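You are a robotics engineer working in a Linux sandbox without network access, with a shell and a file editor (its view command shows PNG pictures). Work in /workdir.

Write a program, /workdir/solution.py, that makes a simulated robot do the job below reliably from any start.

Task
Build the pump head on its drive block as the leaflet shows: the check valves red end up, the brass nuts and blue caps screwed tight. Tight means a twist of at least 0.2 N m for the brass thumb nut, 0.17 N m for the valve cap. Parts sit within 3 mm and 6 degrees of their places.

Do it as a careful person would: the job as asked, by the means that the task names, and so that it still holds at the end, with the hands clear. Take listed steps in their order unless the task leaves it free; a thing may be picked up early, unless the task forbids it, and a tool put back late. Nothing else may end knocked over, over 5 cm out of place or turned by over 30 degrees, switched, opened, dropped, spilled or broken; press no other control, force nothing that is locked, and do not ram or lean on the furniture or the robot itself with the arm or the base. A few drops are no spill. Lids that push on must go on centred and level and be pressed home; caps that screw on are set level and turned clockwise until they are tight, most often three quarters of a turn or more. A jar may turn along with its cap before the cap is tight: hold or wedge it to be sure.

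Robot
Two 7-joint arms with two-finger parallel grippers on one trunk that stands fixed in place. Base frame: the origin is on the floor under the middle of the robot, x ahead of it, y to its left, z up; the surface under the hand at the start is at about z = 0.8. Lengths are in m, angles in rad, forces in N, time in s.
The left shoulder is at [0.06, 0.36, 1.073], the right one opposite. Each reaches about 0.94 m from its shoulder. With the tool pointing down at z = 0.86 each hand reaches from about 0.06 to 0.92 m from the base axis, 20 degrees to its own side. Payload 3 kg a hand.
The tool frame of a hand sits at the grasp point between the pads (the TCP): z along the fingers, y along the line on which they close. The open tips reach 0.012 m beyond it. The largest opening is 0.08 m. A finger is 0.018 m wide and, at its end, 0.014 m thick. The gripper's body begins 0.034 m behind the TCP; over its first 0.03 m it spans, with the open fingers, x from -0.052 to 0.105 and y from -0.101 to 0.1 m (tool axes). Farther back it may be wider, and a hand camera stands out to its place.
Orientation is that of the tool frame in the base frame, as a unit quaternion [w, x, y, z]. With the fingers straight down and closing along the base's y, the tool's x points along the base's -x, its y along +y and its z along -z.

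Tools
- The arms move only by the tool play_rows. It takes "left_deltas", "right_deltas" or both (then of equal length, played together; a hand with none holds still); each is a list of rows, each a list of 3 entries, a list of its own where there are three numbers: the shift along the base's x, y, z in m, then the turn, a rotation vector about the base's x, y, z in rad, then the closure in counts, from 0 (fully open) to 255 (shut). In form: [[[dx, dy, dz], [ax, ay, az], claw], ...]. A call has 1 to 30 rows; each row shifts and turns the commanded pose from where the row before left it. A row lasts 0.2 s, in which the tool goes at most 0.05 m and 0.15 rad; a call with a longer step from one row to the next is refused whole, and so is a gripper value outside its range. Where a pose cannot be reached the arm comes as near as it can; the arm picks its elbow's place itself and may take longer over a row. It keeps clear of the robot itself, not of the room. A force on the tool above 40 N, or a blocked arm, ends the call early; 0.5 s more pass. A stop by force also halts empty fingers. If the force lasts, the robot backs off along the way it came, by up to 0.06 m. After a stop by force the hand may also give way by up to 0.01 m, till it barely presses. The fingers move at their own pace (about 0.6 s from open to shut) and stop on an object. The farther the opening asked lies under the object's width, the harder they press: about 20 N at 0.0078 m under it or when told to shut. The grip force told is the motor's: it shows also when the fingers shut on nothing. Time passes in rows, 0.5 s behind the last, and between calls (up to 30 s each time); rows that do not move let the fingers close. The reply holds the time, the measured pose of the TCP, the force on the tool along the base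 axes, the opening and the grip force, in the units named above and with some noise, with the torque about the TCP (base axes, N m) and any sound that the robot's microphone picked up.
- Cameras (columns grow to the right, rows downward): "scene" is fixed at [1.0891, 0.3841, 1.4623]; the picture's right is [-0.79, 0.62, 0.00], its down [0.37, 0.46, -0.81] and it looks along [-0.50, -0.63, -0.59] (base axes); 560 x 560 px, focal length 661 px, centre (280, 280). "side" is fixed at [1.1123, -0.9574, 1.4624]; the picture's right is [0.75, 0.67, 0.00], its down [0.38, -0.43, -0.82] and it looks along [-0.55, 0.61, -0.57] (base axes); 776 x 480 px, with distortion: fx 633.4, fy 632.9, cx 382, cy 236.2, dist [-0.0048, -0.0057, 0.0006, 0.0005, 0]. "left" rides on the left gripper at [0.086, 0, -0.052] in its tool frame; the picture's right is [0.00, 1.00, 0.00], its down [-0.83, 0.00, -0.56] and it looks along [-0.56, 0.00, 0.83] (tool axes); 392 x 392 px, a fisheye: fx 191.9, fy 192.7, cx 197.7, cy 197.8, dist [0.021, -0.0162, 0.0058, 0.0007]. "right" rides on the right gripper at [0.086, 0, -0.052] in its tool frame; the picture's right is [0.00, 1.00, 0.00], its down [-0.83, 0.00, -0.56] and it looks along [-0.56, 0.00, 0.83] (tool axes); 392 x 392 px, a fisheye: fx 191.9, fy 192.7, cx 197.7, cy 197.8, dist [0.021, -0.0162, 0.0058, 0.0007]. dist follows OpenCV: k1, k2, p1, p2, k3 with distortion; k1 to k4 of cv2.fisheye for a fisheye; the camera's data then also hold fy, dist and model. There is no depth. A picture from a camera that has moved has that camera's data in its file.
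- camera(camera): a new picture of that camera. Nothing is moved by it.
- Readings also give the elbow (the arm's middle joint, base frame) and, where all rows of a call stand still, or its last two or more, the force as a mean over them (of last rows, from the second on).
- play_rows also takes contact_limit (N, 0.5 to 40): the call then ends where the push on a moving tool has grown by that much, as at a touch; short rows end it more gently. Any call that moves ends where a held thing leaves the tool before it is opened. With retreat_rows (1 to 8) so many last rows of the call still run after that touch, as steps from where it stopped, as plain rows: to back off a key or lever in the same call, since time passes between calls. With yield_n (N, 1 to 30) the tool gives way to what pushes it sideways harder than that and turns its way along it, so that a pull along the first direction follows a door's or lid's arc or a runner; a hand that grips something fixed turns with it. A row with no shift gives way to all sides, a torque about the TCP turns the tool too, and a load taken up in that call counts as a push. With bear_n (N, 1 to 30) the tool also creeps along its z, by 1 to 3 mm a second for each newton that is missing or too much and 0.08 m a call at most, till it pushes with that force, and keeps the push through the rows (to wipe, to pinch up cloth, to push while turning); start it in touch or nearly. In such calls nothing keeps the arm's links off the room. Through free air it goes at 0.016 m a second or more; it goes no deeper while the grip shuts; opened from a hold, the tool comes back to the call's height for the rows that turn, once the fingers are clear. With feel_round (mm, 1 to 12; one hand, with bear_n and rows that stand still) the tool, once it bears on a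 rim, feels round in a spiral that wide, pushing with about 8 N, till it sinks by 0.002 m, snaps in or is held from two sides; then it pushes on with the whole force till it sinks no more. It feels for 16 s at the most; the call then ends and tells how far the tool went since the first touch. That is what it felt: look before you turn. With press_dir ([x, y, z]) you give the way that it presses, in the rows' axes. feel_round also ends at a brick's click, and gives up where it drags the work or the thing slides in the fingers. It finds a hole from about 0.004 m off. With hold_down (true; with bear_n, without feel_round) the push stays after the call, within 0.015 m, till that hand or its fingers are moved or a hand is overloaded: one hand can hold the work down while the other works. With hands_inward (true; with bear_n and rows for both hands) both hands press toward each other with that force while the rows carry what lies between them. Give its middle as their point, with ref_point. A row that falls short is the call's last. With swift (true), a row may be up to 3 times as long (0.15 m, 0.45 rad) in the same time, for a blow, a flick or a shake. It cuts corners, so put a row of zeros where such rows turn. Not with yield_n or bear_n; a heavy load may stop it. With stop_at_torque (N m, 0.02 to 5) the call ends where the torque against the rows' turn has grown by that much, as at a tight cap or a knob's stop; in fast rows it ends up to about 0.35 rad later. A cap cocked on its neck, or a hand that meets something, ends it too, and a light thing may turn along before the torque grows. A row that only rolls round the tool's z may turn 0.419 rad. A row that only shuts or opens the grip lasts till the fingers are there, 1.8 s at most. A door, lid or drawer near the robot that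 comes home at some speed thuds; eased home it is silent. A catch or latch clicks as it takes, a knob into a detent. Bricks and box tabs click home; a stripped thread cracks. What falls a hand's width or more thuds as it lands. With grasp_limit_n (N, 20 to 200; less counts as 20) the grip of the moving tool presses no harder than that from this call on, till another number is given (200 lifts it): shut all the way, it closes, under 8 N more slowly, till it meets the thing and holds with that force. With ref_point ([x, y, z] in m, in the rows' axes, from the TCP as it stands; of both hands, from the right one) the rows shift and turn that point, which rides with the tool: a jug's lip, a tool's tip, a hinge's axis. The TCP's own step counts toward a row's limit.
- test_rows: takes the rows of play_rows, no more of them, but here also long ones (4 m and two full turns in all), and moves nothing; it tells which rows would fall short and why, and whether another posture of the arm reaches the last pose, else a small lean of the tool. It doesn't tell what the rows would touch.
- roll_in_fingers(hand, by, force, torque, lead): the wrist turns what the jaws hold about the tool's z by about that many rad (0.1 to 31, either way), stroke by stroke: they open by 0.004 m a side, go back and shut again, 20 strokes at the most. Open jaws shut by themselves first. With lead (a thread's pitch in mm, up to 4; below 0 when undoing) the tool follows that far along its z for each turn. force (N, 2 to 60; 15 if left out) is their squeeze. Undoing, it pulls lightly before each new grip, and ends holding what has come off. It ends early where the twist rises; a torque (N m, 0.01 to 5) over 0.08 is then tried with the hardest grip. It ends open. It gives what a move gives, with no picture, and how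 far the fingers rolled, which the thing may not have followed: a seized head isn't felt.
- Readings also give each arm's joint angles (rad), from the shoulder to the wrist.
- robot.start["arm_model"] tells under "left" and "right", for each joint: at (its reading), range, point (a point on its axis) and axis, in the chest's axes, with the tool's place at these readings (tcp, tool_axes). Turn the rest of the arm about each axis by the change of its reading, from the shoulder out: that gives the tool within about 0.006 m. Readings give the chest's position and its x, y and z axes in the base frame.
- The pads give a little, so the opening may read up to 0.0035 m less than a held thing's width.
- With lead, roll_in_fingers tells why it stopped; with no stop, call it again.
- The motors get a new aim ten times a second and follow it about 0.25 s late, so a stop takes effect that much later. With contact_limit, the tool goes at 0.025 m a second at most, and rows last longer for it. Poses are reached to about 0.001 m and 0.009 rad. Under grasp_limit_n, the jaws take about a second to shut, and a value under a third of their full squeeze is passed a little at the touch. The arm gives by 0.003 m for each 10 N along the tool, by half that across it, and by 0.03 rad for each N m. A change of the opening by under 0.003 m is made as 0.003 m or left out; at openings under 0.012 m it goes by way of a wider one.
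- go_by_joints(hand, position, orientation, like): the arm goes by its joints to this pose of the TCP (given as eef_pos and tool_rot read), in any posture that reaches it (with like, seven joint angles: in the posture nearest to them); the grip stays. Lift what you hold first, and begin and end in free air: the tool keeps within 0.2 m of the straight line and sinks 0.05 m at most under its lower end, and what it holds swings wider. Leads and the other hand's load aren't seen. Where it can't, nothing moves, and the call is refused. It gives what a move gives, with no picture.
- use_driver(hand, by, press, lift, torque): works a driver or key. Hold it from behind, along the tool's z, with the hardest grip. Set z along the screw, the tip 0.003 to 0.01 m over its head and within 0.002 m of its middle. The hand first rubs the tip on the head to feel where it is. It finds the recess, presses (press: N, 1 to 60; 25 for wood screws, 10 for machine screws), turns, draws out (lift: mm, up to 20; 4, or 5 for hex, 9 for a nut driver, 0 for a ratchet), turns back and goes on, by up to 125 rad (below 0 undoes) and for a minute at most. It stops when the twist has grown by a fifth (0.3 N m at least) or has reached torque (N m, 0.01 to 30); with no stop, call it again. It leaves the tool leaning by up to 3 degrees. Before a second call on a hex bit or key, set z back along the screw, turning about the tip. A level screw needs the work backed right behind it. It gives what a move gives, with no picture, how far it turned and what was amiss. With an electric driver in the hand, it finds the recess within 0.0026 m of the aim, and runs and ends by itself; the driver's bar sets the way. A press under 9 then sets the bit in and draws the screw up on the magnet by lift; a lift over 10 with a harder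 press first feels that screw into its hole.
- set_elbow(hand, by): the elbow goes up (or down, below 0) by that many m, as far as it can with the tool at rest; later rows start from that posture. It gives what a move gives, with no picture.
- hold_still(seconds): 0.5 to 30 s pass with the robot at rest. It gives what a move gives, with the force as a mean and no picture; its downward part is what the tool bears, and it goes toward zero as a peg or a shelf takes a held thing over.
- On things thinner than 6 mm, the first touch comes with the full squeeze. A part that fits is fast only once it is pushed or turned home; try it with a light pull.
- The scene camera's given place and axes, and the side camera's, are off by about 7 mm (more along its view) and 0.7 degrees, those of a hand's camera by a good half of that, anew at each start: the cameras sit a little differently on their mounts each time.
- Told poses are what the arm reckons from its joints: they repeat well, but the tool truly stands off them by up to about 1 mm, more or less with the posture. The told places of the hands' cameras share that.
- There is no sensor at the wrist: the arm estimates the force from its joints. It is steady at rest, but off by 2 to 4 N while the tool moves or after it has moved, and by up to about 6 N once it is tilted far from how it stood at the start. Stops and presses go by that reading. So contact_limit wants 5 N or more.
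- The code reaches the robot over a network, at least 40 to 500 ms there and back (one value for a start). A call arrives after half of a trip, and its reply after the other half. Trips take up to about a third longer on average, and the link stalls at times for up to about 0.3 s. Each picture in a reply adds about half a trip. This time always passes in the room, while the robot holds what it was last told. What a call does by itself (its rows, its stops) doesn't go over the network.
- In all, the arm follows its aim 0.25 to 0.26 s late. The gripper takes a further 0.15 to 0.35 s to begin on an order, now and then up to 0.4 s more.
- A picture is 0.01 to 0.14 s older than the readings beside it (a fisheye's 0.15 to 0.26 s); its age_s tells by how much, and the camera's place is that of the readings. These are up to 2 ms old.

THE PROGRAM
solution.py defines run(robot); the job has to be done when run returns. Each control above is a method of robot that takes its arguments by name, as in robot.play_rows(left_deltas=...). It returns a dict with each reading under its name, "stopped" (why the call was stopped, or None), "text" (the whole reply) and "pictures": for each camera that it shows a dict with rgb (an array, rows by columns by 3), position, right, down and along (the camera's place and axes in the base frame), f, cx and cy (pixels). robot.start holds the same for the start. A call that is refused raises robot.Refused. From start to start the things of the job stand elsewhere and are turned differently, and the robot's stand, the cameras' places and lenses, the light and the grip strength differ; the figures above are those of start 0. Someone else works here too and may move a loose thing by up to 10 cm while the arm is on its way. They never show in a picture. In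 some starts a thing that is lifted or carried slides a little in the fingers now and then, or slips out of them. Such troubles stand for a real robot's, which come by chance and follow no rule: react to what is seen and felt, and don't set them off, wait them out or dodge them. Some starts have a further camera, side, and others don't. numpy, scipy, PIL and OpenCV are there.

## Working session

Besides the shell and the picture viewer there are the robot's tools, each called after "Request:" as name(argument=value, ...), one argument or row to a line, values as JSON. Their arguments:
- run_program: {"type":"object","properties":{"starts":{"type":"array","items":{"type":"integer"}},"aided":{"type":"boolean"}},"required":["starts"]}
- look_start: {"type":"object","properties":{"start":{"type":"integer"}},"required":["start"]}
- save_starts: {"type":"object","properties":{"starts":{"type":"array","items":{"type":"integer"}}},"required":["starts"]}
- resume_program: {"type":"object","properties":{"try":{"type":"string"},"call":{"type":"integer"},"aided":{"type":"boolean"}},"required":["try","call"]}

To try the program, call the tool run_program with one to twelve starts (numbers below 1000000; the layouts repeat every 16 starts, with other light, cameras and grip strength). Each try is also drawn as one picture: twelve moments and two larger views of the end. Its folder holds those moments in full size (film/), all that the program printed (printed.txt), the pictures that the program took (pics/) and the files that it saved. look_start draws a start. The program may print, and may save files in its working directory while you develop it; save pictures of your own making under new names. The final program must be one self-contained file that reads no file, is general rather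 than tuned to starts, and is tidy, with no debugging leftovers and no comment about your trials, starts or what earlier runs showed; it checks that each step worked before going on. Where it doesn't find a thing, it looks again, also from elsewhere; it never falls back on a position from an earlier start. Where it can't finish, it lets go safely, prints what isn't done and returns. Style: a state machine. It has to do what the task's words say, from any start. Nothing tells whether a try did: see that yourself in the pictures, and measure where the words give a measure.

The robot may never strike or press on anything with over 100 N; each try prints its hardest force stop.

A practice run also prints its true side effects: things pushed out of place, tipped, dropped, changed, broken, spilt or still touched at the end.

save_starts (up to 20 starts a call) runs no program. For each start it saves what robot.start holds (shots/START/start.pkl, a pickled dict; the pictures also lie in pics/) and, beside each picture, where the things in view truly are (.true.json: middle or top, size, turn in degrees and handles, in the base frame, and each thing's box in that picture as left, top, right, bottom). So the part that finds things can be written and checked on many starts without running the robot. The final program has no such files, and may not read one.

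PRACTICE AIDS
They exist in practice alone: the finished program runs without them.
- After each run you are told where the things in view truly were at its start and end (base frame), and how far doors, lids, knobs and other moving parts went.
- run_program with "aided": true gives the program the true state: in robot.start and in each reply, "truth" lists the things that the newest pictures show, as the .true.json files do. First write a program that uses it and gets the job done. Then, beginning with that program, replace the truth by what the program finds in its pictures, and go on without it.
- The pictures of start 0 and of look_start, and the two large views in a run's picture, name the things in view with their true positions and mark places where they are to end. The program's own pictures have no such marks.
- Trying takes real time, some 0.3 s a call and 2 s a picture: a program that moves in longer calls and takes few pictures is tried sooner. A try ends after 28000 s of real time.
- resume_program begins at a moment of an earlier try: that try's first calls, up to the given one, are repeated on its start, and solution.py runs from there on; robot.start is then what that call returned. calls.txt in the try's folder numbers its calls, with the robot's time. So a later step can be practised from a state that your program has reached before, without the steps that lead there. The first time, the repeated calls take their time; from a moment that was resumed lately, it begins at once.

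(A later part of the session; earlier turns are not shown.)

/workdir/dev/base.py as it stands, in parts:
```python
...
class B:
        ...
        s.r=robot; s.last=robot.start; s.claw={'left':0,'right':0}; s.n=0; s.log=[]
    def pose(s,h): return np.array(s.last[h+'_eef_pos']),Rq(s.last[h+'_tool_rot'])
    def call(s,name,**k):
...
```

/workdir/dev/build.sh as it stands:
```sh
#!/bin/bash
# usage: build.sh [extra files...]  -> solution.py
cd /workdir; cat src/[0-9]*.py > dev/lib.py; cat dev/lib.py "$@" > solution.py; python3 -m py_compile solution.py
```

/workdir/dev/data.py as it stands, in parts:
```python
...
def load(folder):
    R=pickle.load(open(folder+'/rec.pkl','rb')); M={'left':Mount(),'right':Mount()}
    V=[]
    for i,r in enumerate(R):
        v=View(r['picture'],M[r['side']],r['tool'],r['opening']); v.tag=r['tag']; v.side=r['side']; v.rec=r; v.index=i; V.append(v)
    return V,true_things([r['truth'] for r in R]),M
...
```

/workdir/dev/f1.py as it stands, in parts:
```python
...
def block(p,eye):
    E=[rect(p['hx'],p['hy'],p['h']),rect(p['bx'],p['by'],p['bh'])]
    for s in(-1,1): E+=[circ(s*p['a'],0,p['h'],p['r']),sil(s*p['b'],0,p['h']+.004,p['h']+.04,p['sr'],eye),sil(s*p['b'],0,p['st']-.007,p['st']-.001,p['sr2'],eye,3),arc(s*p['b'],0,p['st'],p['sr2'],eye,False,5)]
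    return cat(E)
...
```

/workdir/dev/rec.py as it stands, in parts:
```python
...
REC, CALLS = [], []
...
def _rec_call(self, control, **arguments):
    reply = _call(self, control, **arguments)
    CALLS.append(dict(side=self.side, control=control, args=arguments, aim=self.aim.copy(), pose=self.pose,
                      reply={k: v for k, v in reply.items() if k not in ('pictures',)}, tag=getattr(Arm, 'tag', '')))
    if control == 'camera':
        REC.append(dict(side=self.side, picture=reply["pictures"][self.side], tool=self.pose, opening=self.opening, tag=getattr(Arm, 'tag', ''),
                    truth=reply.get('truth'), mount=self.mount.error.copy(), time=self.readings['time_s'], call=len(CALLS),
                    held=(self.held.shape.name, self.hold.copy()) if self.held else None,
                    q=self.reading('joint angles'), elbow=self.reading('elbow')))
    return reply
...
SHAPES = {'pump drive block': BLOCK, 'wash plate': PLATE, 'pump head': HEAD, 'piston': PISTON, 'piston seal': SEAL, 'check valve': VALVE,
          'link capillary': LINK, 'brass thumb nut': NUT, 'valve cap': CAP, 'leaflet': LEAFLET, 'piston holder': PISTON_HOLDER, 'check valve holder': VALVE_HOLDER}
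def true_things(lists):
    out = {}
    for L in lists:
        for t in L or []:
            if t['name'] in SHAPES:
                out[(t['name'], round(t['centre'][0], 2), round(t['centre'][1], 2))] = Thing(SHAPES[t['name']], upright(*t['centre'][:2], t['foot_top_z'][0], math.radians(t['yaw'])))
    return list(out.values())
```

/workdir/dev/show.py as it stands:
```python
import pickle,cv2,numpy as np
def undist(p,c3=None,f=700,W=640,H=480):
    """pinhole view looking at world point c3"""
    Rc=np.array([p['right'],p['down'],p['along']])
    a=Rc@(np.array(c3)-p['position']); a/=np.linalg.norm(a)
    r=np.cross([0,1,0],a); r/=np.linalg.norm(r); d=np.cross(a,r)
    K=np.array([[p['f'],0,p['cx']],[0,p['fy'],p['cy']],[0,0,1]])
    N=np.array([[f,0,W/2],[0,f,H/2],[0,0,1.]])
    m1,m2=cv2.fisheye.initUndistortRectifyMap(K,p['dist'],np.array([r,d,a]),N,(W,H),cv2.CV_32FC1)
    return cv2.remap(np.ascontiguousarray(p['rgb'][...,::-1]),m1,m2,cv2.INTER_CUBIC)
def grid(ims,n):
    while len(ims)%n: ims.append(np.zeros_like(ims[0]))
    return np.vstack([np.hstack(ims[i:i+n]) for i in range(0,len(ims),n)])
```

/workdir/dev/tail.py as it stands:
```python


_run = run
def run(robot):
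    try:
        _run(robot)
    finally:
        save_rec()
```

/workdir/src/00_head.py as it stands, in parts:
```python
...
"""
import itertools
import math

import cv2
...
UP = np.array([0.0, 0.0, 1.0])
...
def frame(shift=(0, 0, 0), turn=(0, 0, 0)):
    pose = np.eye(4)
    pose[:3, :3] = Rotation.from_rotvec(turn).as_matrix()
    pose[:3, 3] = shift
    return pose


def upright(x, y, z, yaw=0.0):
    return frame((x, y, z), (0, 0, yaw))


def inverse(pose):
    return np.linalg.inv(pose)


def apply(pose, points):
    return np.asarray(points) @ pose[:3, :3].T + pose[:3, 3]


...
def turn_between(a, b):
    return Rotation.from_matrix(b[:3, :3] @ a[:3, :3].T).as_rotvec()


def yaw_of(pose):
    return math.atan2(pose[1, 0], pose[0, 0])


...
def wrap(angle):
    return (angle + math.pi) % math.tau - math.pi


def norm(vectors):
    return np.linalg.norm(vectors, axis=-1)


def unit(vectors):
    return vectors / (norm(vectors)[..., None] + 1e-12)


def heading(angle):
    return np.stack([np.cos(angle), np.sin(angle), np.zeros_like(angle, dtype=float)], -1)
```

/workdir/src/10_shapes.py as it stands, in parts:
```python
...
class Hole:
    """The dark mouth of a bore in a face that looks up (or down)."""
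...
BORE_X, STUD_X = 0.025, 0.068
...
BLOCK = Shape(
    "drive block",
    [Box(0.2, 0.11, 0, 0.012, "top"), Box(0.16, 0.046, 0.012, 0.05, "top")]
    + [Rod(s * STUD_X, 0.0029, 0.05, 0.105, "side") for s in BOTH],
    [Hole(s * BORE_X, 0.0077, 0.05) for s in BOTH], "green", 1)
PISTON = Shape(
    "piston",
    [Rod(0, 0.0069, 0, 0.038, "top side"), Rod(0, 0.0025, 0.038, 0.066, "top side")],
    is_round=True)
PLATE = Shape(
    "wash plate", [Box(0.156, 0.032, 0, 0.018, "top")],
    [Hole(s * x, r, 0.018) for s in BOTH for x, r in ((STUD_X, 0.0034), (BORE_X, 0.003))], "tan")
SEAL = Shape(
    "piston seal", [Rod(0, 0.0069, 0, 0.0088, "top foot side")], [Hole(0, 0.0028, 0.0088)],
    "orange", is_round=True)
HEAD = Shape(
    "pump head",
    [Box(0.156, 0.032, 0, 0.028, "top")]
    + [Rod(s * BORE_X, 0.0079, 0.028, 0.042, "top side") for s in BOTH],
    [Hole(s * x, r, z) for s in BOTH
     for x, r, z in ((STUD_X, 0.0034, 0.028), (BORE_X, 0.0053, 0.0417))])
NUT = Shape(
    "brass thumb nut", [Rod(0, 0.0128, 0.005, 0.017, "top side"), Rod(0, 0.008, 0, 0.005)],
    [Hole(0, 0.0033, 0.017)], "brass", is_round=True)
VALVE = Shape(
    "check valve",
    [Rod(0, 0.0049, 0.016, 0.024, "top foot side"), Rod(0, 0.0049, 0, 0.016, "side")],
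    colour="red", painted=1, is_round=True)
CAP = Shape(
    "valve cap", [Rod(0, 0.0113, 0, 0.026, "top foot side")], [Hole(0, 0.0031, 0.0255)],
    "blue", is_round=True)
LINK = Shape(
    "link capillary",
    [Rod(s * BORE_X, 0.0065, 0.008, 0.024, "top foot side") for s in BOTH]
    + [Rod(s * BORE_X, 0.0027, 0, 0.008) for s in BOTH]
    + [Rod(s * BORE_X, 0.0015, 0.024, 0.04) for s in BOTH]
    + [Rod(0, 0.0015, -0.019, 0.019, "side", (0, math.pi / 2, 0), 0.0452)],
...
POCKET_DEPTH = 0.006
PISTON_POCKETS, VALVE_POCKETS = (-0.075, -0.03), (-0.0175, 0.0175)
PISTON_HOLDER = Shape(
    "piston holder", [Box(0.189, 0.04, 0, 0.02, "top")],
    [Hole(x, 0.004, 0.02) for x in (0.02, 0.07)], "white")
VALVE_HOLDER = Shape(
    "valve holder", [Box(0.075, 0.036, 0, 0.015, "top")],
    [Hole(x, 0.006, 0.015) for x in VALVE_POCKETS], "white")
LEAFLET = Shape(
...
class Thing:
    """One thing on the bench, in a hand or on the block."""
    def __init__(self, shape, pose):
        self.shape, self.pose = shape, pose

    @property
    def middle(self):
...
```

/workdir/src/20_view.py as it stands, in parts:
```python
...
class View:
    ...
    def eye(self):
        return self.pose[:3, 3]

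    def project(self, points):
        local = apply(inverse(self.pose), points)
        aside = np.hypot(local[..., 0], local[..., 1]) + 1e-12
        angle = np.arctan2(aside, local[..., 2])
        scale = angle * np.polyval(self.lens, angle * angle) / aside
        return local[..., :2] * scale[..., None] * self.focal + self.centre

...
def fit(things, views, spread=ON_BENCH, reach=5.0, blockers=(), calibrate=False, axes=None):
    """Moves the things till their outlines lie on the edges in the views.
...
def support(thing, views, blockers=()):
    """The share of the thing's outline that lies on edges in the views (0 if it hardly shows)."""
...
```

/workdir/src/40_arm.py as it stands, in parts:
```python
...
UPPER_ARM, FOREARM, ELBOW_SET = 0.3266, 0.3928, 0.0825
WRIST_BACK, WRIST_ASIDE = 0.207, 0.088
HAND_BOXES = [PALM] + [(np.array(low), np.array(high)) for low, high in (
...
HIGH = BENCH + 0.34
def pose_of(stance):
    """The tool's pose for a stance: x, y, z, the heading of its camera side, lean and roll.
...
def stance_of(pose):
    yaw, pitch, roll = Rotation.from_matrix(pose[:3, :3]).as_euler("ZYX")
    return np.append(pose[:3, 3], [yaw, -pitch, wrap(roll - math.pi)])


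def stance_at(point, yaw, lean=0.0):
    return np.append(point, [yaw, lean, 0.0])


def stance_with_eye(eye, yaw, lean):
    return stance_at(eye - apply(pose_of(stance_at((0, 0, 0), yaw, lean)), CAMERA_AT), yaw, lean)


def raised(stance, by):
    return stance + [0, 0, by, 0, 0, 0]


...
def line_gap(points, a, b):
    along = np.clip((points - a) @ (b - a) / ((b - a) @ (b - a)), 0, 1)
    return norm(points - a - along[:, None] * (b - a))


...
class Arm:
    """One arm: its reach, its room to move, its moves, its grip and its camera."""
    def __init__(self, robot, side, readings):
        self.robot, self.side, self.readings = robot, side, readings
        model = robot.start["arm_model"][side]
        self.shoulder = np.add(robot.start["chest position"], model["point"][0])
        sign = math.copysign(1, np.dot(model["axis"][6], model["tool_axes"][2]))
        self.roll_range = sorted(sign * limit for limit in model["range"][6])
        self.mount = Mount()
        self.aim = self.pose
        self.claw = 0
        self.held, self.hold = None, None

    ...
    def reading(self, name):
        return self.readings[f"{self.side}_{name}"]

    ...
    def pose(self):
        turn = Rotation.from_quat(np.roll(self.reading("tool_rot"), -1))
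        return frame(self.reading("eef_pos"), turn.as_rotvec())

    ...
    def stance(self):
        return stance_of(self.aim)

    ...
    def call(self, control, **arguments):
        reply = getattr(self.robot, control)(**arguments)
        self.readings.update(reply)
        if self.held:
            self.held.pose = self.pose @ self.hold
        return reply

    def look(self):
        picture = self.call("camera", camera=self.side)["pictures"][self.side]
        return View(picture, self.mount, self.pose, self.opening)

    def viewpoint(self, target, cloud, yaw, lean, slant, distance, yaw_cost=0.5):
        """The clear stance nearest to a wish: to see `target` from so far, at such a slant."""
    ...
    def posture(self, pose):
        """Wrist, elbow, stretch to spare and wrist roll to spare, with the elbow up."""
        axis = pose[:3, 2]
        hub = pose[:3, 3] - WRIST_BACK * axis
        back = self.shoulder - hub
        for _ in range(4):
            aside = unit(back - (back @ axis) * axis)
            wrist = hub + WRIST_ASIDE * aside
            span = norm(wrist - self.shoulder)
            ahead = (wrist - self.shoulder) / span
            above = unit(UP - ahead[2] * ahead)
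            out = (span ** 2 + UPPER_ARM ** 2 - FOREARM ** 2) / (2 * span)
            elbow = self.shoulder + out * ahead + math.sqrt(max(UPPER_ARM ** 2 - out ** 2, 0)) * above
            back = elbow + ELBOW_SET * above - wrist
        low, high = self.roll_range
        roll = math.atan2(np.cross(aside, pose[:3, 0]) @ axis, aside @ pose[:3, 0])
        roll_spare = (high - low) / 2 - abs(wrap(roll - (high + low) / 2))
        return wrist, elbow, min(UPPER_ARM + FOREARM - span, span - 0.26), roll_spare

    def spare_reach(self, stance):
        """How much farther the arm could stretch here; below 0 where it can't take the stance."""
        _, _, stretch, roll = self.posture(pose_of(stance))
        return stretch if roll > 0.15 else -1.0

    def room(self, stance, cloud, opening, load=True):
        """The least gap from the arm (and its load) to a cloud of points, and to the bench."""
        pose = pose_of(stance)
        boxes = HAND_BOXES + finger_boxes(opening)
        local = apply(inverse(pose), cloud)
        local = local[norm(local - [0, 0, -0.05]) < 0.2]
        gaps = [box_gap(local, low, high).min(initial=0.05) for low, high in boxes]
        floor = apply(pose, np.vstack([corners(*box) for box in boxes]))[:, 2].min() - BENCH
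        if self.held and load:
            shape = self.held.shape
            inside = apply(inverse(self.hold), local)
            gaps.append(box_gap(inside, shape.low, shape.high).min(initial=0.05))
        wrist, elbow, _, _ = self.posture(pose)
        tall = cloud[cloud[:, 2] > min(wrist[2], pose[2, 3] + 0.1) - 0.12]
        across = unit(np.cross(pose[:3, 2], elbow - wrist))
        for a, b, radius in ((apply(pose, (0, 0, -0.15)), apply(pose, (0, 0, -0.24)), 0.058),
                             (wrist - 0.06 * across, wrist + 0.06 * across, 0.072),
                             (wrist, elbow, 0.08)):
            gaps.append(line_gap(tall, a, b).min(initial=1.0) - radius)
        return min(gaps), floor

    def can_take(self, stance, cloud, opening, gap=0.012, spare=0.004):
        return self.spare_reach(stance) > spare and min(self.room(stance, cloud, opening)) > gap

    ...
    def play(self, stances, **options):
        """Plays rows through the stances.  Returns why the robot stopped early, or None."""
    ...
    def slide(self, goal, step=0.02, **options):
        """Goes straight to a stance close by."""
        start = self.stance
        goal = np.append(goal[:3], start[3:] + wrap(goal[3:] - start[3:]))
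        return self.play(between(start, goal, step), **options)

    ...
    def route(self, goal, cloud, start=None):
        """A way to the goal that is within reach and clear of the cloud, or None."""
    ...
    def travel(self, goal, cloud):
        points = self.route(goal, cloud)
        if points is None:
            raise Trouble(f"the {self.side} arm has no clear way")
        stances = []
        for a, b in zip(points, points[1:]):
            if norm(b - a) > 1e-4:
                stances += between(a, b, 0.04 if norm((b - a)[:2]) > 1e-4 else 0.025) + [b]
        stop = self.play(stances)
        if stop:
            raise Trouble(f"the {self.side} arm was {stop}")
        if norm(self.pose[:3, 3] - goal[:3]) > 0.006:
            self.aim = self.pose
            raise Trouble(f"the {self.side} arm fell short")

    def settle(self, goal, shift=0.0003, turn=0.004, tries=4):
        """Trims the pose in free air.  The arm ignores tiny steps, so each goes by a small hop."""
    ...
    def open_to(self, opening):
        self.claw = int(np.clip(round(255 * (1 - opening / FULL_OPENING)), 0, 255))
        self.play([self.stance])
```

View /workdir/v/a.png

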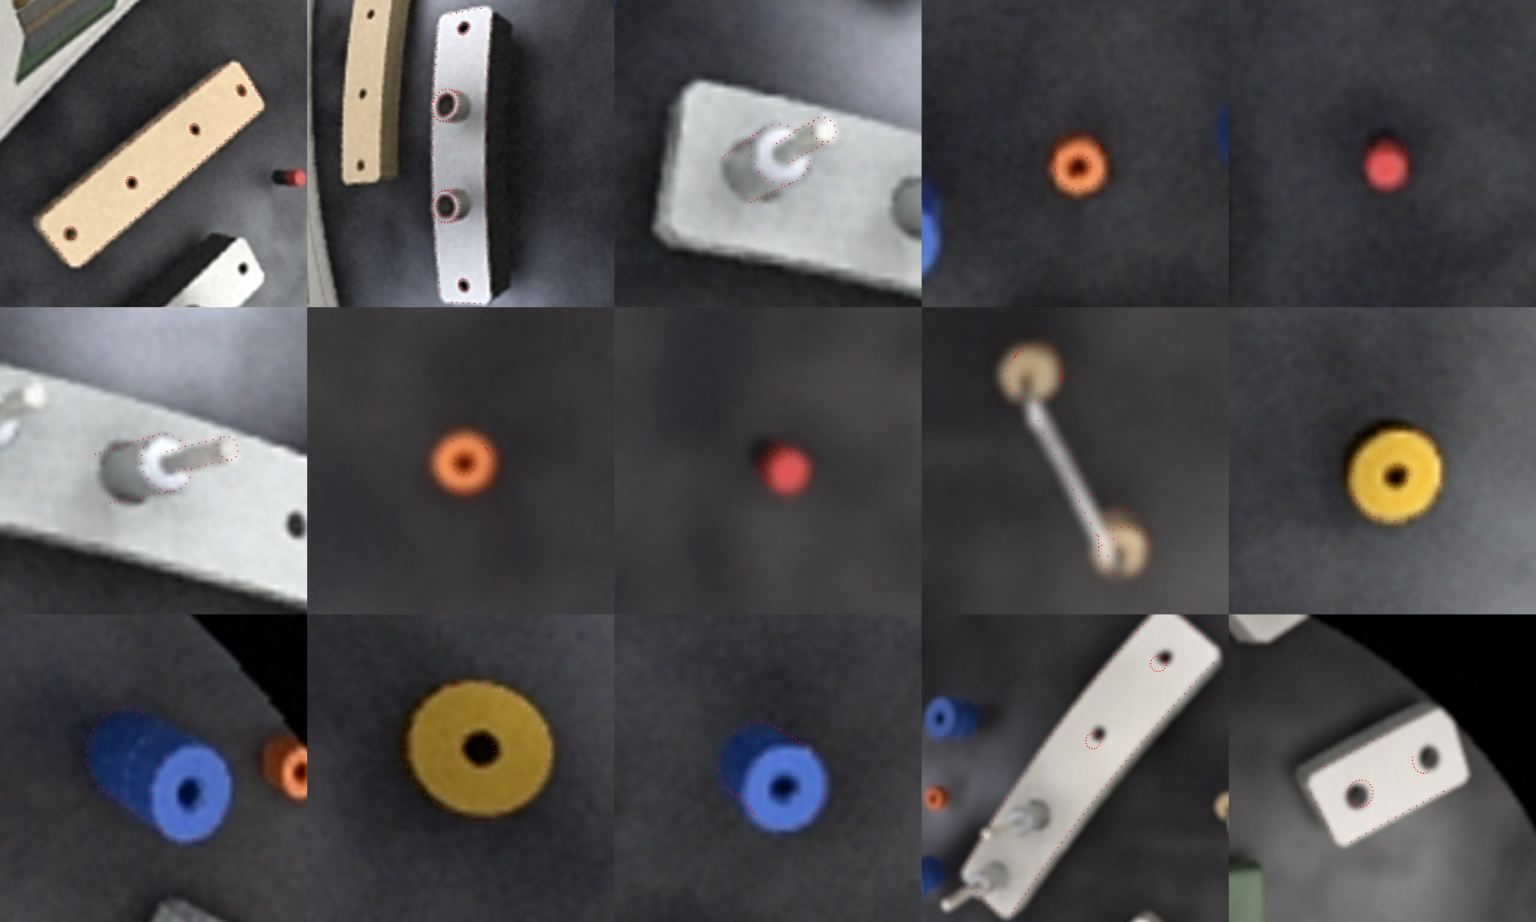

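```bash
cd /workdir && python3 - <<'E'
s=open('src/10_shapes.py').read()
s=s.replace("(-0.0175, 0.0175)","(-0.02, 0.02)").replace("[Hole(x, 0.004, 0.02) for x in (0.02, 0.07)]","[Hole(x, 0.0033, 0.02) for x in (0.025, 0.075)]").replace("Hole(x, 0.006, 0.015)","Hole(x, 0.0056, 0.015)")
s=s.replace('''        self.shape, self.pose = shape, pose
''','''        self.shape, self.pose = shape, pose
        self.fitted = False
''')
open('src/10_shapes.py','w').write(s)
s=open('src/00_head.py').read()
s=s.replace("import itertools\nimport math\n","import copy\nimport itertools\nimport math\nfrom collections import namedtuple\n")
open('src/00_head.py','w').write(s)
s=open('src/20_view.py').read()
s=s.replace('''    def project(self, points):''','''    def in_hand(self):
        """The same view with the tool frame for its world."""
        view = copy.copy(self)
        view.told, view.tool = inverse(self.tool) @ self.told, np.eye(4)
        return view

    def project(self, points):''')
open('src/20_view.py','w').write(s)
s=open('src/40_arm.py').read()
s=s.replace('''        return wrist, elbow, min(UPPER_ARM + FOREARM - span, span - 0.26), roll_spare
''','''        bend = math.acos(-unit(back) @ axis) * np.sign(aside @ (self.shoulder + 0.3 * UP - hub))
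        return wrist, elbow, min(UPPER_ARM + FOREARM - span, span - 0.26), min(roll_spare, bend - 0.2)
''').replace("Wrist, elbow, stretch to spare and wrist roll to spare, with the elbow up.","Wrist, elbow, stretch to spare and the wrist's angle to spare, with the elbow up.")
s=s.replace('''        _, _, stretch, roll = self.posture(pose_of(stance))
        return stretch if roll > 0.15 else -1.0''','''        _, _, stretch, angle = self.posture(pose_of(stance))
        return stretch if angle > 0.25 else -1.0''')
s=s.replace("        stop = self.play(stances)\n","        stop = self.play(stances + points[-1:] * 2)\n")
open('src/40_arm.py','w').write(s)
E
cat > dev/e_mech.py <<'E'

Fitting = namedtuple("Fitting", "shape places width grip entry seat base")
BORES, STUDS = (-BORE_X, BORE_X), (-STUD_X, STUD_X)
FITTINGS = (
    Fitting(PISTON, BORES, 0.0138, 0.037, 0.05, 0.012, BLOCK),
    Fitting(PLATE, (0,), 0.032, 0.021, 0.105, 0.05, BLOCK),
    Fitting(SEAL, BORES, 0.0138, 0.0138, 0.078, 0.068, PLATE),
    Fitting(HEAD, (0,), 0.032, 0.022, 0.105, 0.068, BLOCK),
    Fitting(NUT, STUDS, 0.0256, 0.016, 0.105, 0.096, HEAD),
    Fitting(VALVE, BORES, 0.0098, 0.026, 0.11, 0.088, HEAD),
    Fitting(CAP, BORES, 0.0226, 0.023, 0.112, 0.096, HEAD),
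    Fitting(LINK, (0,), 0.063, 0.021, 0.122, 0.114, HEAD))
LOCAL = np.array([0.003, 0.003, 0.0015, 0.003, 0.003, 0.05])

class X:
    def __init__(s, robot):
        s.robot = robot; s.readings = dict(robot.start)
        s.arms = [Arm(robot, side, s.readings) for side in ('left', 'right')]
    def cloud(s, *but):
        return np.vstack([t.cloud() for t in s.things if t not in but and not any(t is a.held for a in s.arms)])
    def survey(s):
        none = np.zeros((0, 3)); Arm.tag = 'high'
        park = lambda a: stance_at((0.40, math.copysign(0.52, a.shoulder[1]), HIGH + 0.04), math.pi, 0.0)
        for a in s.arms:
            a.slide(raised(a.stance, max(0, HIGH - a.stance[2]))); a.travel(park(a), none)
        a = s.arm = s.arms[1]
        g = stance_with_eye(np.array([0.72, -0.15, 0]), 1.57, 0.3); g[2] = HIGH; a.travel(g, none); a.look()
        s.things = true_things([s.robot.start['truth']] + [r['truth'] for r in REC])
        s.block = [t for t in s.things if t.shape is BLOCK][0]
        top = apply(s.block.pose, (0, 0, 0.05)); out = math.atan2(*(top - a.shoulder)[1::-1]); vs = []; Arm.tag = 'cal'
        for yaw, lean, slant, dist in ((-1.57, 0, 0.55, 0.17), (3.14, 0, 0.55, 0.17), (3.14, 0.4, 0.0, 0.17), (3.14, -0.3, 0.8, 0.2), (1.57, 0, 0, 0.14), (1.57, 0, 0.55, 0.17), (0.0, 0, 0.55, 0.17)):
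            g = a.viewpoint(top, s.cloud(), out + yaw, lean, slant, dist)
            if g is not None and a.route(g, s.cloud()):
                a.travel(g, s.cloud()); vs.append(a.look())
        for reach in (9, 3): fit([s.block], vs, reach=reach, blockers=s.things, calibrate=True)
        print('mount', a.mount.error * 1e3)
    def views(s, g, but=()):
        a = s.arm; vs = []
        for dx, dy in ((-0.06, 0.04), (-0.06, -0.04), (0, 0)):
            h = g.copy(); h[:3] += heading(g[3]) * dx + heading(g[3] + math.pi / 2) * dy
            if (dx, dy) == (0, 0) or a.can_take(h, s.cloud(*but), a.opening, 0.008):
                a.travel(h, s.cloud(*but)); vs.append(a.look())
        return vs
    def pick(s, t, F):
        a = s.arm; Arm.tag = 'pick'; op = min(0.08, F.width + 0.018)
        def grasp():
            p = apply(t.pose, (0, 0, F.grip)); nat = math.pi + math.atan2(*(p - a.shoulder)[1::-1])
            yaws = nat + np.arange(-12, 12) * math.tau / 24 if t.shape.is_round else yaw_of(t.pose) + np.array([0, math.pi]) + (math.pi / 2 if t.shape is LINK else 0)
            for y in sorted(yaws, key=lambda y: abs(wrap(y - nat))):
                g = stance_at(p, y)
                if a.spare_reach(raised(g, .06)) > 0.003 and a.room(g, s.cloud(t), op)[0] > 0.004: return g
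        g = grasp(); vs = s.views(raised(g, 0.055)); old = t.pose.copy()
        fit([t], vs, LOCAL, blockers=s.things)
        print(' pick', t.shape.name, 'moved', (t.pose[:3, 3] - old[:3, 3]) * 1e3, 'sup', round(support(t, vs, s.things), 2))
        t.pose = upright(*t.pose[:3, 3], yaw_of(t.pose))
        g[:3] = apply(t.pose, (0, 0, F.grip))
        if not t.shape.is_round: g[3] += wrap(2 * (yaw_of(t.pose) + (math.pi / 2 if t.shape is LINK else 0) - g[3])) / 2
        a.open_to(op); a.slide(raised(g, 0.025)); stop = a.slide(g, 0.005, contact_limit=7); 
        if stop: print('  stop', stop)
        a.settle(g, 0.0004); a.look()
        a.open_to(0); hold = inverse(a.pose) @ t.pose
        if t.shape.is_round: hold[:3, :3] = inverse(a.pose)[:3, :3] @ upright(0, 0, 0, g[3])[:3, :3]
        hold[1, 3] = 0
        a.held, a.hold = t, hold
        a.slide(raised(g, 0.03), 0.01); a.play([a.stance] * 2)
        print('  width', a.opening, a.reading('gripper_force'), 'F', a.reading('force'))
        s.inhand([a.look()])
    def inhand(s, vs):
        a = s.arm; t = Thing(a.held.shape, a.hold.copy()); vs = [v.in_hand() for v in vs]
        fit([t], vs, np.array([0.0005, 0.0003, 0.0005, 0.003, 0.01, 0.005]), reach=4)
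        print('  inhand', (t.pose[:3, 3] - a.hold[:3, 3]) * 1e3, turn_between(a.hold, t.pose) * 1e3, 'sup', round(support(t, vs), 2))
    def foot(s): return apply(inverse(s.block.pose), s.arm.held.pose[:3, 3]) * 1e3
    def place(s, t, F, x):
        a = s.arm; Arm.tag = 'place'; base = [b for b in s.things if b.shape is F.base][0]
        nat = math.pi + math.atan2(*(s.block.middle - a.shoulder)[1::-1])
        def goal(z, turn):
            p = apply(base.pose, (x, 0, 0)); p[2] = s.block.pose[2, 3] + z
            return stance_of(upright(*p, yaw_of(base.pose) + turn) @ inverse(a.hold))
        turns = np.arange(24) * math.tau / 24 if t.shape.is_round else (0, math.pi)
        low = max(F.seat, 0.074 - F.grip)
        turn = min(turns, key=lambda u: abs(wrap(goal(low, u)[3] - nat)) + 9 * (a.room(goal(low, u), s.cloud(base) if False else s.cloud(), F.width + .008, False)[0] < 0.002))
        vs = s.views(goal(max(F.entry, 0.105) + 0.014, turn)); s.inhand(vs)
        old = base.pose.copy(); fit([base], vs, LOCAL, blockers=s.things)
        print(' place', t.shape.name, 'base moved', (base.pose[:3, 3] - old[:3, 3]) * 1e3, turn_between(old, base.pose) * 1e3, 'sup', round(support(base, vs, s.things), 2))
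        a.settle(goal(F.entry + 0.004, turn)); a.look(); print('  hover', s.foot(), 'yaw err', wrap(2 * (yaw_of(t.pose) - yaw_of(base.pose))) * 500)
        stop = a.slide(goal(low - 0.001, turn), 0.004, contact_limit=7)
        print('  down', stop, s.foot(), a.reading('force')); a.look()
        if stop and s.foot()[2] > 1e3 * max(F.entry - 0.003, low + 0.002) and t.shape not in (NUT, CAP):
            r = a.call('play_rows', right_deltas=[[[0, 0, 0], [0, 0, 0], a.claw]] * 3, bear_n=8, feel_round=3); a.aim = a.pose
            print('  feel', s.foot(), r['text']); a.look()
        if t.shape in (NUT, CAP):
            r = a.call('roll_in_fingers', hand='right', by=15, force=20, torque=0.3, lead=1.0); a.aim = a.pose
            print('  roll', s.foot(), r['text']); a.look()
        a.held = None; t.fitted = True
        t.pose = base.pose @ frame((x, 0, s.block.pose[2, 3] + F.seat - base.pose[2, 3]))
        a.open_to(min(0.08, F.width + 0.01)); a.slide(raised(a.stance, 0.05)); a.play([a.stance] * 2); a.look()
        print('  truth', [(q['centre'], q['foot_top_z'], q['tilt']) for q in REC[-1]['truth'] if SHAPES.get(q['name']) is t.shape])

def run(robot):
    s = X(robot); s.survey()
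    for F in FITTINGS[:4]:
        for x in F.places:
            t = [t for t in s.things if t.shape is F.shape and not t.fitted][0]
            s.pick(t, F); s.place(t, F, x)
E
cat > dev/mock.py <<'E'
"""kinematic stand-in for the robot, to catch plain bugs before a real run"""
import pickle, json, glob, numpy as np, sys
from scipy.spatial.transform import Rotation as Rot
class Mock:
    class Refused(Exception): pass
    def __init__(s,n):
        s.start=pickle.load(open(f'/workdir/shots/{n}/start.pkl','rb'))
        s.start['truth']=[t for f in glob.glob(f'/workdir/shots/{n}/pics/*.true.json') for t in json.load(open(f))['things']]
        s.r={k:v for k,v in s.start.items() if k not in('pictures','arm_model','truth')}; s.calls=0
    def play_rows(s,**k):
        s.calls+=1
        for h in('left','right'):
            rows=k.get(h+'_deltas')
            if not rows: continue
            assert 1<=len(rows)<=30; json.dumps(k)
            p=np.array(s.r[h+'_eef_pos']); R=Rot.from_quat(np.roll(s.r[h+'_tool_rot'],-1))
            for d,a,c in rows:
                assert np.linalg.norm(d)<=.05 and np.linalg.norm(a)<=.15,(d,a)
                p=p+d; R=Rot.from_rotvec(a)*R
            s.r[h+'_eef_pos']=p.tolist(); s.r[h+'_tool_rot']=np.roll(R.as_quat(),1).tolist(); s.r[h+'_grip_width']=.08*(1-c/255); s.r['time_s']+=.2*len(rows)+.7
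        return dict(s.r,pictures={})
    def roll_in_fingers(s,**k): return dict(s.r,pictures={},text='')
    def hold_still(s,**k): return dict(s.r,pictures={},text='')
    def camera(s,camera):
        s.calls+=1; p=dict(s.start['pictures'][camera]); p['rgb']=p['rgb']*0
        R0=Rot.from_quat(np.roll(s.start[camera+'_tool_rot'],-1)); R=Rot.from_quat(np.roll(s.r[camera+'_tool_rot'],-1))*R0.inv()
        p['position']=R.apply(np.subtract(p['position'],s.start[camera+'_eef_pos']))+s.r[camera+'_eef_pos']
        for k in('right','down','along'): p[k]=R.apply(p[k])
        return dict(pictures={camera:p},stopped=None,text='',truth=s.start['truth'])
if __name__=='__main__':
    import runpy,time,os
    os.makedirs('/tmp/mock',exist_ok=True); os.chdir('/tmp/mock')
    g=runpy.run_path('/workdir/solution.py')
    for n in map(int,sys.argv[1:]):
        m=Mock(n); t=time.time(); g['run'](m); print(n,'calls',m.calls,'sim',round(m.r['time_s']),'cpu',round(time.time()-t,1),len(g['REC'])); g['REC'].clear()
E
dev/build.sh dev/rec.py dev/e_mech.py dev/tail.py && python3 dev/mock.py 0 | tail -8
```

```text
 pick piston seal moved [0. 0. 0.] sup 0.0
  width 0.0 0.0 F [0.0, 0.0, 0.0]
  inhand [0. 0. 0.] [0. 0. 0.] sup 0.0
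  inhand [0. 0. 0.] [0. 0. 0.] sup 0.0
 place piston seal base moved [0. 0. 0.] [0. 0. 0.] sup 0.0
  hover [25.  0. 82.] yaw err -1570.7963267948965
  down None [25.  0. 67.] [0.0, 0.0, 0.0]
  truth [([0.702, 0.066, 0.804], [0.8, 0.809], 0), ([0.447, -0.086, 0.804], [0.8, 0.809], 0), ([0.702, 0.066, 0.804], [0.8, 0.809], 0), ([0.447, -0.086, 0.804], [0.8, 0.809], 0), ([0.702, 0.066, 0.804], [0.8, 0.809], 0), ([0.447, -0.086, 0.804], [0.8, 0.809], 0), ([0.702, 0.066, 0.804], [0.8, 0.809], 0), ([0.447, -0.086, 0.804], [0.8, 0.809], 0)]Traceback (most recent call last):
  File "/workdir/dev/mock.py", line 35, in <module>
    m=Mock(n); t=time.time(); g['run'](m); print(n,'calls',m.calls,'sim',round(m.r['time_s']),'cpu',round(time.time()-t,1),len(g['REC'])); g['REC'].clear()
                              ~~~~~~~~^^^
  File "/workdir/solution.py", line 901, in run
    _run(robot)
    ~~~~^^^^^^^
  File "/workdir/solution.py", line 895, in run
    s.pick(t, F); s.place(t, F, x)
    ~~~~~~^^^^^^
  File "/workdir/solution.py", line 843, in pick
    g = grasp(); vs = s.views(raised(g, 0.055)); old = t.pose.copy()
                              ~~~~~~^^^^^^^^^^
  File "/workdir/solution.py", line 532, in raised
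    return stance + [0, 0, by, 0, 0, 0]
           ~~~~~~~^~~~~~~~~~~~~~~~~~~~~
TypeError: unsupported operand type(s) for +: 'NoneType' and 'list'
```

```bash
cd /workdir && python3 - <<'E'
s=open('dev/e_mech.py').read()
s=s.replace('''            for y in sorted(yaws, key=lambda y: abs(wrap(y - nat))):
                g = stance_at(p, y)
                if a.spare_reach(raised(g, .06)) > 0.003 and a.room(g, s.cloud(t), op)[0] > 0.004: return g
        g = grasp();''','''            for off, y in itertools.product((0, .006, -.006, .012, -.012), sorted(yaws, key=lambda y: abs(wrap(y - nat)))):
                g = stance_at(apply(t.pose, (off, 0, F.grip)), y)
                if a.spare_reach(raised(g, .06)) > 0.003 and a.room(g, s.cloud(t), op)[0] > 0.004: return g, off
        g, off = grasp();''').replace("g[:3] = apply(t.pose, (0, 0, F.grip))","g[:3] = apply(t.pose, (off, 0, F.grip))")
s=s.replace("    def views(s, g, but=()):\n        a = s.arm; vs = []\n","    def views(s, g, but=()):\n        a = s.arm; vs = []\n        while not a.can_take(g, s.cloud(), a.opening, 0.0105, 0): g = raised(g, 0.005)\n").replace("a.opening, 0.008)","a.opening, 0.011)")
open('dev/e_mech.py','w').write(s)
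E
dev/build.sh dev/rec.py dev/e_mech.py dev/tail.py && python3 dev/mock.py 0 | tail -1 | cut -c1-200
```

```text
  truth [([0.702, 0.066, 0.804], [0.8, 0.809], 0), ([0.447, -0.086, 0.804], [0.8, 0.809], 0), ([0.702, 0.066, 0.804], [0.8, 0.809], 0), ([0.447, -0.086, 0.804], [0.8, 0.809], 0), ([0.702, 0.066, 0.804Traceback (most recent call last):
  File "/workdir/dev/mock.py", line 35, in <module>
    m=Mock(n); t=time.time(); g['run'](m); print(n,'calls',m.calls,'sim',round(m.r['time_s']),'cpu',round(time.time()-t,1),len(g['REC'])); g['REC'].clear()
                              ~~~~~~~~^^^
  File "/workdir/solution.py", line 902, in run
    _run(robot)
    ~~~~^^^^^^^
  File "/workdir/solution.py", line 896, in run
    s.pick(t, F); s.place(t, F, x)
    ~~~~~~^^^^^^
  File "/workdir/solution.py", line 844, in pick
    g, off = grasp(); vs = s.views(raised(g, 0.055)); old = t.pose.copy()
    ^^^^^^
TypeError: cannot unpack non-iterable NoneType object
```

Request:
run_program(
  starts=[0],
  aided=true,
)

```text
start 0: the program crashed; ended at 246 s after 183 calls; force stops 0; side effects: none; picture: runs/009_start0/film.png
truly, at the start (base frame, m): pump drive block middle [0.619, -0.279, 0.852], turned 94.0 degrees; wash plate middle [0.785, -0.438, 0.809], turned -46.0 degrees; pump head middle [0.604, -0.436, 0.821], turned 10.0 degrees; piston middle [0.595, -0.059, 0.839], turned 89.0 degrees; piston seal middle [0.702, 0.066, 0.804], turned -74.0 degrees; check valve middle [0.745, -0.029, 0.812], turned -171.0 degrees; piston middle [0.595, -0.014, 0.839], turned 89.0 degrees; piston seal middle [0.447, -0.086, 0.804], turned -173.0 degrees; check valve middle [0.464, 0.067, 0.812], turned -112.0 degrees; link capillary middle [0.48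, -0.117, 0.823], turned -107.0 degrees; brass thumb nut middle [0.68, -0.01, 0.808], turned -44.0 degrees; valve cap middle [0.731, -0.246, 0.813], turned -17.0 degrees; brass thumb nut middle [0.52, -0.225, 0.808], turned -12.0 degrees; valve cap middle [0.803, -0.079, 0.813], turned -148.0 degrees; leaflet middle [0.395, -0.581, 0.933], turned 86.0 degrees; piston holder middle [0.596, 0.016, 0.81], turned 89.0 degrees
truly, at the end (base frame, m): pump drive block middle [0.619, -0.279, 0.852], turned 94.0 degrees; wash plate middle [0.618, -0.278, 0.859], turned 94.0 degrees; pump head middle [0.604, -0.436, 0.821], turned 10.0 degrees; piston middle [0.62, -0.304, 0.859], turned 92.0 degrees; piston seal middle [0.62, -0.304, 0.873], turned -100.0 degrees; check valve middle [0.745, -0.029, 0.812], turned -171.0 degrees; piston middle [0.617, -0.254, 0.859], turned 83.0 degrees; piston seal middle [0.617, -0.254, 0.873], turned 52.0 degrees; check valve middle [0.464, 0.067, 0.812], turned -112.0 degrees; link capillary middle [0.48, -0.117, 0.823], turned -107.0 degrees; brass thumb nut middle [0.68, -0.01, 0.808], turned -44.0 degrees; valve cap middle [0.731, -0.246, 0.813], turned -17.0 degrees; brass thumb nut middle [0.52, -0.225, 0.808], turned -12.0 degrees; valve cap middle [0.803, -0.079, 0.813], turned -148.0 degrees; check valve holder middle [0.65, -0.09, 0.807], turned 90.0 degrees; piston holder middle [0.596, 0.016, 0.81], turned 89.0 degrees
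None [25.1016  0.0631 36.1595] [1.8, -0.9, -2.5]
  truth [([0.62, -0.304, 0.859], [0.826, 0.892], 0), ([0.617, -0.254, 0.859], [0.826, 0.892], 0)]
 pick wash plate moved [-0.9004 -0.0743  0.9726] sup 0.85
  width 0.0318 20.3 F [0.9, -1.2, -2.2]
  inhand [-0.3627 -0.3785  0.3973] [-0.2082  6.3903 -1.3871] sup 0.84
  inhand [ 0.4347  0.68   -0.7469] [ 0.5559  2.2725 -0.3723] sup 0.69
 place wash plate base moved [ 0.3211 -0.0247 -0.1076] [-1.0887 -4.6394 -2.0291] sup 0.52
  hover [ -0.2688   0.7471 109.444 ] yaw err 3.353124929025064
  down None [-0.6107 -0.1174 52.0436] [2.2, -2.4, -1.5]
  truth [([0.618, -0.278, 0.859], [0.85, 0.868], 0)]
 pick piston seal moved [ 0.3426  0.2183 -1.104 ] sup 0.8
  width 0.0131 20.1 F [2.2, 0.0, -0.5]
  inhand [-0.9273  0.7887 -0.6   ] [ 0.2908 -3.7457 -0.0018] sup 0.68
  inhand [-1.1954  0.48   -0.0756] [  0.663  -14.9979   0.0065] sup 0.7
 place piston seal base moved [-0.9187  0.6616  1.3481] [ 1.2481 -2.236   0.3468] sup 0.81
  hover [-24.5024   1.024   80.3881] yaw err -1569.5308242635786
  down None [-24.4514   0.0483  66.5888] [5.6, -1.0, 5.8]
  truth [([0.62, -0.304, 0.873], [0.868, 0.877], 0), ([0.447, -0.086, 0.804], [0.8, 0.809], 0)]
 pick piston seal moved [-1.218   0.4002  0.3026] sup 0.8
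  stop stopped in row 6 (right hand): the force on the tool changed by as much as was asked; the commanded pose now lies on the row's line, as far along as the tool got
  width 0.0131 20.2 F [0.2, -1.2, -0.9]
  inhand [-0.559   0.4753  0.2494] [-0.162   1.0886  0.0007] sup 0.62
  inhand [-0.7729  0.0726  1.0014] [ 0.0041 -6.4283 -0.0028] sup 0.63
 place piston seal base moved [ 0.2009 -0.2457  0.137 ] [ 4.0582 -3.4593  2.8054] sup 0.78
  hover [25.2272  0.731  82.156 ] yaw err 1570.498899823705
  down None [25.2161  0.2882 68.3575] [3.5, -2.3, 1.5]
  truth [([0.62, -0.304, 0.873], [0.868, 0.877], 0), ([0.617, -0.254, 0.873], [0.868, 0.877], 0)]
Traceback (most recent call last):
  File "solution.py", line 902, in run
    _run(robot)
    ~~~~^^^^^^^
  File "solution.py", line 896, in run
    s.pick(t, F); s.place(t, F, x)
    ~~~~~~^^^^^^
  File "solution.py", line 844, in pick
    g, off = grasp(); vs = s.views(raised(g, 0.055)); old = t.pose.copy()
    ^^^^^^
TypeError: cannot unpack non-iterable NoneType object
```

```bash
cd /workdir && head -c 1500 runs/009_start0/printed.txt; python3 - <<'E'
s=open('dev/e_mech.py').read()
s=s.replace("(0, .006, -.006, .012, -.012)","(0, .006, -.006, .012, -.012, .018, -.018, .024, -.024)")
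s=s.replace("0.037, 0.05, 0.012","0.037, 0.05, 0.026").replace("0.0138, 0.078, 0.068","0.0138, 0.092, 0.068").replace("FITTINGS[:4]","FITTINGS")
s=s.replace("print(' pick', t.shape.name,","print(' pick', t.shape.name, off,")
s=s.replace("0.0098, 0.026, 0.11, 0.088","0.0098, 0.026, 0.11, 0.096").replace("0.063, 0.021, 0.122, 0.114","0.063, 0.021, 0.124, 0.110")
s=s.replace("print('  roll', s.foot(), r['text'])","print('  roll', s.foot(), r['text'][:900])").replace("print('  feel', s.foot(), r['text'])","print('  feel', s.foot(), r['text'][:700])")
open('dev/e_mech.py','w').write(s)
E
dev/build.sh dev/rec.py dev/e_mech.py dev/tail.py && python3 dev/mock.py 0 | tail -1 | cut -c1-200
```

```text
mount [-0.0414  3.704  -1.6126 10.4396  1.4579  4.1734]
 pick piston moved [-0.7765  0.0615 -0.4817] sup 0.69
  width 0.0131 19.8 F [0.7, -0.9, -1.5]
  inhand [-0.2603  0.1825 -0.4455] [ 8.2047 -3.9141  0.0892] sup 0.55
  inhand [-0.0167 -0.0237  0.6972] [ 13.2913 -10.8416   0.4192] sup 0.65
 place piston base moved [-0.2001 -0.0582  0.2755] [1.0869 0.7091 2.3889] sup 0.78
  hover [-25.0345   0.8344  53.7707] yaw err -1051.9110436073315
  down None [-25.3221  -0.0353  35.8751] [0.4, 0.0, -0.9]
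  truth [([0.62, -0.304, 0.859], [0.826, 0.892], 0), ([0.595, -0.014, 0.839], [0.806, 0.872], 0)]
 pick piston moved [-0.452   0.1666 -0.452 ] sup 0.66
  width 0.0131 20.0 F [-0.1, -0.7, -2.4]
  inhand [-0.4607  0.5453 -0.171 ] [ 6.9261 -1.136  -0.0646] sup 0.56
  inhand [0.1142 0.2189 0.9684] [ 12.2702 -11.0024   0.2647] sup 0.71
 place piston base moved [ 0.3128 -0.0522 -0.0502] [-3.4877  0.6972 -0.8374] sup 0.74
  hover [25.1248  0.2533 53.7583] yaw err -1049.6399234519345
  down None [25.1016  0.0631 36.1595] [1.8, -0.9, -2.5]
  truth [([0.62, -0.304, 0.859], [0.826, 0.892], 0), ([0.617, -0.254, 0.859], [0.826, 0.892], 0)]
 pick wash plate moved [-0.9004 -0.0743  0.9726] sup 0.85
  width 0.0318 20.3 F [0.9, -1.2, -2.2]
  inhand [-0.3627 -0.3785  0.3973] [-0.2082  6.3903 -1.3871] sup 0.84
  inhand [ 0.4347  0.68   -0.7469] [ 0.5559  2.2725 -0.3723] sup 0.69
 place wash plate base moved [ 0.3211 -0.0247 -0.1076] [-1.0887 -4.6394 -2.0291] sup 0.52
  hover [ -0.2688   0.7471 109.444 ] y  truth [([0.702, 0.066, 0.804], [0.8, 0.809], 0), ([0.447, -0.086, 0.804], [0.8, 0.809], 0), ([0.702, 0.066, 0.804], [0.8, 0.809], 0), ([0.447, -0.086, 0.804], [0.8, 0.809], 0), ([0.702, 0.066, 0.804
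Traceback (most recent call last):
  File "/workdir/dev/mock.py", line 35, in <module>
    m=Mock(n); t=time.time(); g['run'](m); print(n,'calls',m.calls,'sim',round(m.r['time_s']),'cpu',round(time.time()-t,1),len(g['REC'])); g['REC'].clear()
                              ~~~~~~~~^^^
  File "/workdir/solution.py", line 902, in run
    _run(robot)
    ~~~~^^^^^^^
  File "/workdir/solution.py", line 896, in run
    s.pick(t, F); s.place(t, F, x)
    ~~~~~~^^^^^^
  File "/workdir/solution.py", line 844, in pick
    g, off = grasp(); vs = s.views(raised(g, 0.055)); old = t.pose.copy()
    ^^^^^^
TypeError: cannot unpack non-iterable NoneType object
```

```bash
cd /workdir && python3 dev/mock.py 0 2>&1 | grep -E "pick|place" | cut -c1-60; cat > /tmp/g.py <<'E'
import sys; sys.path.insert(0,'/workdir/dev')
from data import *; from mock import Mock
m=Mock(0); a=Arm(m,'right',dict(m.start)); T=true_things([m.start['truth']]); h=[t for t in T if t.shape is HEAD][0]
for off in (0,-.012,-.024,.012):
  for y in (0,math.pi):
    g=stance_at(apply(h.pose,(off,0,.022)),yaw_of(h.pose)+y)
    print(off,y,round(a.spare_reach(g),3),[(t.shape.name,round(a.room(g,t.cloud(),.05)[0],4)) for t in T if t is not h and a.room(g,t.cloud(),.05)[0]<.01])
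E
python3 /tmp/g.py
```

```text
 pick piston 0 moved [0. 0. 0.] sup 0.0
 place piston base moved [0. 0. 0.] [0. 0. 0.] sup 0.0
 pick piston 0 moved [0. 0. 0.] sup 0.0
 place piston base moved [0. 0. 0.] [0. 0. 0.] sup 0.0
 pick wash plate 0 moved [0. 0. 0.] sup 0.0
 place wash plate base moved [0. 0. 0.] [0. 0. 0.] sup 0.0
 pick piston seal 0 moved [0. 0. 0.] sup 0.0
 place piston seal base moved [0. 0. 0.] [0. 0. 0.] sup 0.0
 pick piston seal 0 moved [0. 0. 0.] sup 0.0
 place piston seal base moved [0. 0. 0.] [0. 0. 0.] sup 0.0
    s.pick(t, F); s.place(t, F, x)
  File "/workdir/solution.py", line 844, in pick
0 0 -1.0 [('drive block', np.float64(0.0))]
0 3.141592653589793 0.203 [('drive block', np.float64(0.0))]
-0.012 0 -1.0 [('drive block', np.float64(0.006)), ('leaflet', np.float64(0.0037))]
-0.012 3.141592653589793 0.192 [('drive block', np.float64(0.006)), ('leaflet', np.float64(0.0037))]
-0.024 0 -1.0 [('drive block', np.float64(0.0066)), ('leaflet', np.float64(-0.0033))]
-0.024 3.141592653589793 0.181 [('drive block', np.float64(0.0066)), ('leaflet', np.float64(-0.0033))]
0.012 0 -1.0 [('drive block', np.float64(-0.012))]
0.012 3.141592653589793 0.215 [('drive block', np.float64(-0.012))]
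```

```bash
cd /workdir && sed -i 's/min(roll_spare, bend - 0.2)/min(roll_spare, bend - 0.3)/; s/if angle > 0.25 else/if angle > 0.12 else/' src/40_arm.py && python3 - <<'E'
s=open('/workdir/dev/e_mech.py').read()
s=s.replace("        print('mount', a.mount.error * 1e3)\n","""        print('mount', a.mount.error * 1e3)
        for rows in ([[[0,0,.01],[0,0,0],0]], [[[0,0,.01],[0,0,0],0],[[.5,0,0],[0,0,0],0]]):
            r = s.robot.test_rows(right_deltas=rows); print({k: str(v)[:400] for k, v in r.items()})
""")
s=s.replace("        print('  truth', [(q['centre'], q['foot_top_z'], q['tilt']) for q in REC[-1]['truth'] if SHAPES.get(q['name']) is t.shape])","        print('  truth', [(q['centre'], q['foot_top_z'], q['tilt']) for q in REC[-1]['truth'] if SHAPES.get(q['name']) is t.shape][:2])")
open('/workdir/dev/e_mech.py','w').write(s)
s=open('/workdir/dev/mock.py').read()
s=s.replace("    def hold_still","    def test_rows(s,**k): return dict(text='')\n    def hold_still")
open('/workdir/dev/mock.py','w').write(s)
E
dev/build.sh dev/rec.py dev/e_mech.py dev/tail.py && python3 dev/mock.py 0 2>&1| tail -3 | cut -c1-200
```

```text
    g, off = grasp(); vs = s.views(raised(g, 0.055)); old = t.pose.copy()
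    ^^^^^^
TypeError: cannot unpack non-iterable NoneType object
```

```bash
cd /workdir && cat >> /tmp/g.py <<'E'
print(a.posture(pose_of(stance_at(apply(h.pose,(-.012,0,.022)),yaw_of(h.pose)))), a.roll_range)
E
sed -i 's/^from data import \*/from data import */' /tmp/g.py; python3 /tmp/g.py | tail -7; python3 dev/mock.py 0 2>&1 | grep -E "^ pick" | tail -2
```

```text
-0.012 0 0.192 [('drive block', np.float64(0.006)), ('leaflet', np.float64(0.0037))]
-0.012 3.141592653589793 0.192 [('drive block', np.float64(0.006)), ('leaflet', np.float64(0.0037))]
-0.024 0 0.181 [('drive block', np.float64(0.0066)), ('leaflet', np.float64(-0.0033))]
-0.024 3.141592653589793 0.181 [('drive block', np.float64(0.0066)), ('leaflet', np.float64(-0.0033))]
0.012 0 0.215 [('drive block', np.float64(-0.012))]
0.012 3.141592653589793 0.215 [('drive block', np.float64(-0.012))]
(array([ 0.5051, -0.4253,  1.029 ]), array([ 0.2574, -0.3889,  1.3316]), np.float64(0.19214940749820242), 0.18577324689381802) [-3.64774, 2.07694]
 pick piston seal 0 moved [0. 0. 0.] sup 0.0
 pick piston seal 0 moved [0. 0. 0.] sup 0.0
```

```bash
cd /workdir && python3 - <<'E'
s=open('src/40_arm.py').read()
a=s.index("        across = unit(np.cross(pose[:3, 2], elbow - wrist))"); b=s.index("        return min(gaps), floor")
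s=s[:a]+'''        across = 0.05 * unit(np.cross(pose[:3, 2], elbow - wrist))
        for a, b in ((apply(pose, (0, 0, -0.15)), apply(pose, (0, 0, -0.24))),
                     (wrist - across, wrist + across),
                     (wrist - across, elbow - across), (wrist + across, elbow + across)):
            gaps.append(line_gap(tall, a, b).min(initial=1.0) - LINK_RADIUS)
'''+s[b:]
s=s.replace("WRIST_BACK, WRIST_ASIDE = 0.207, 0.088","WRIST_BACK, WRIST_ASIDE, LINK_RADIUS = 0.207, 0.088, 0.06")
open('src/40_arm.py','w').write(s)
E
dev/build.sh dev/rec.py dev/e_mech.py dev/tail.py && python3 dev/mock.py 0 2>&1| tail -3 | cut -c1-200
```

```text
  down None [  0.   0. 109.] [0.0, 0.0, 0.0]
  truth [([0.48, -0.117, 0.823], [0.8, 0.847], 0), ([0.48, -0.117, 0.823], [0.8, 0.847], 0)]
0 calls 377 sim 412 cpu 6.4 142
```

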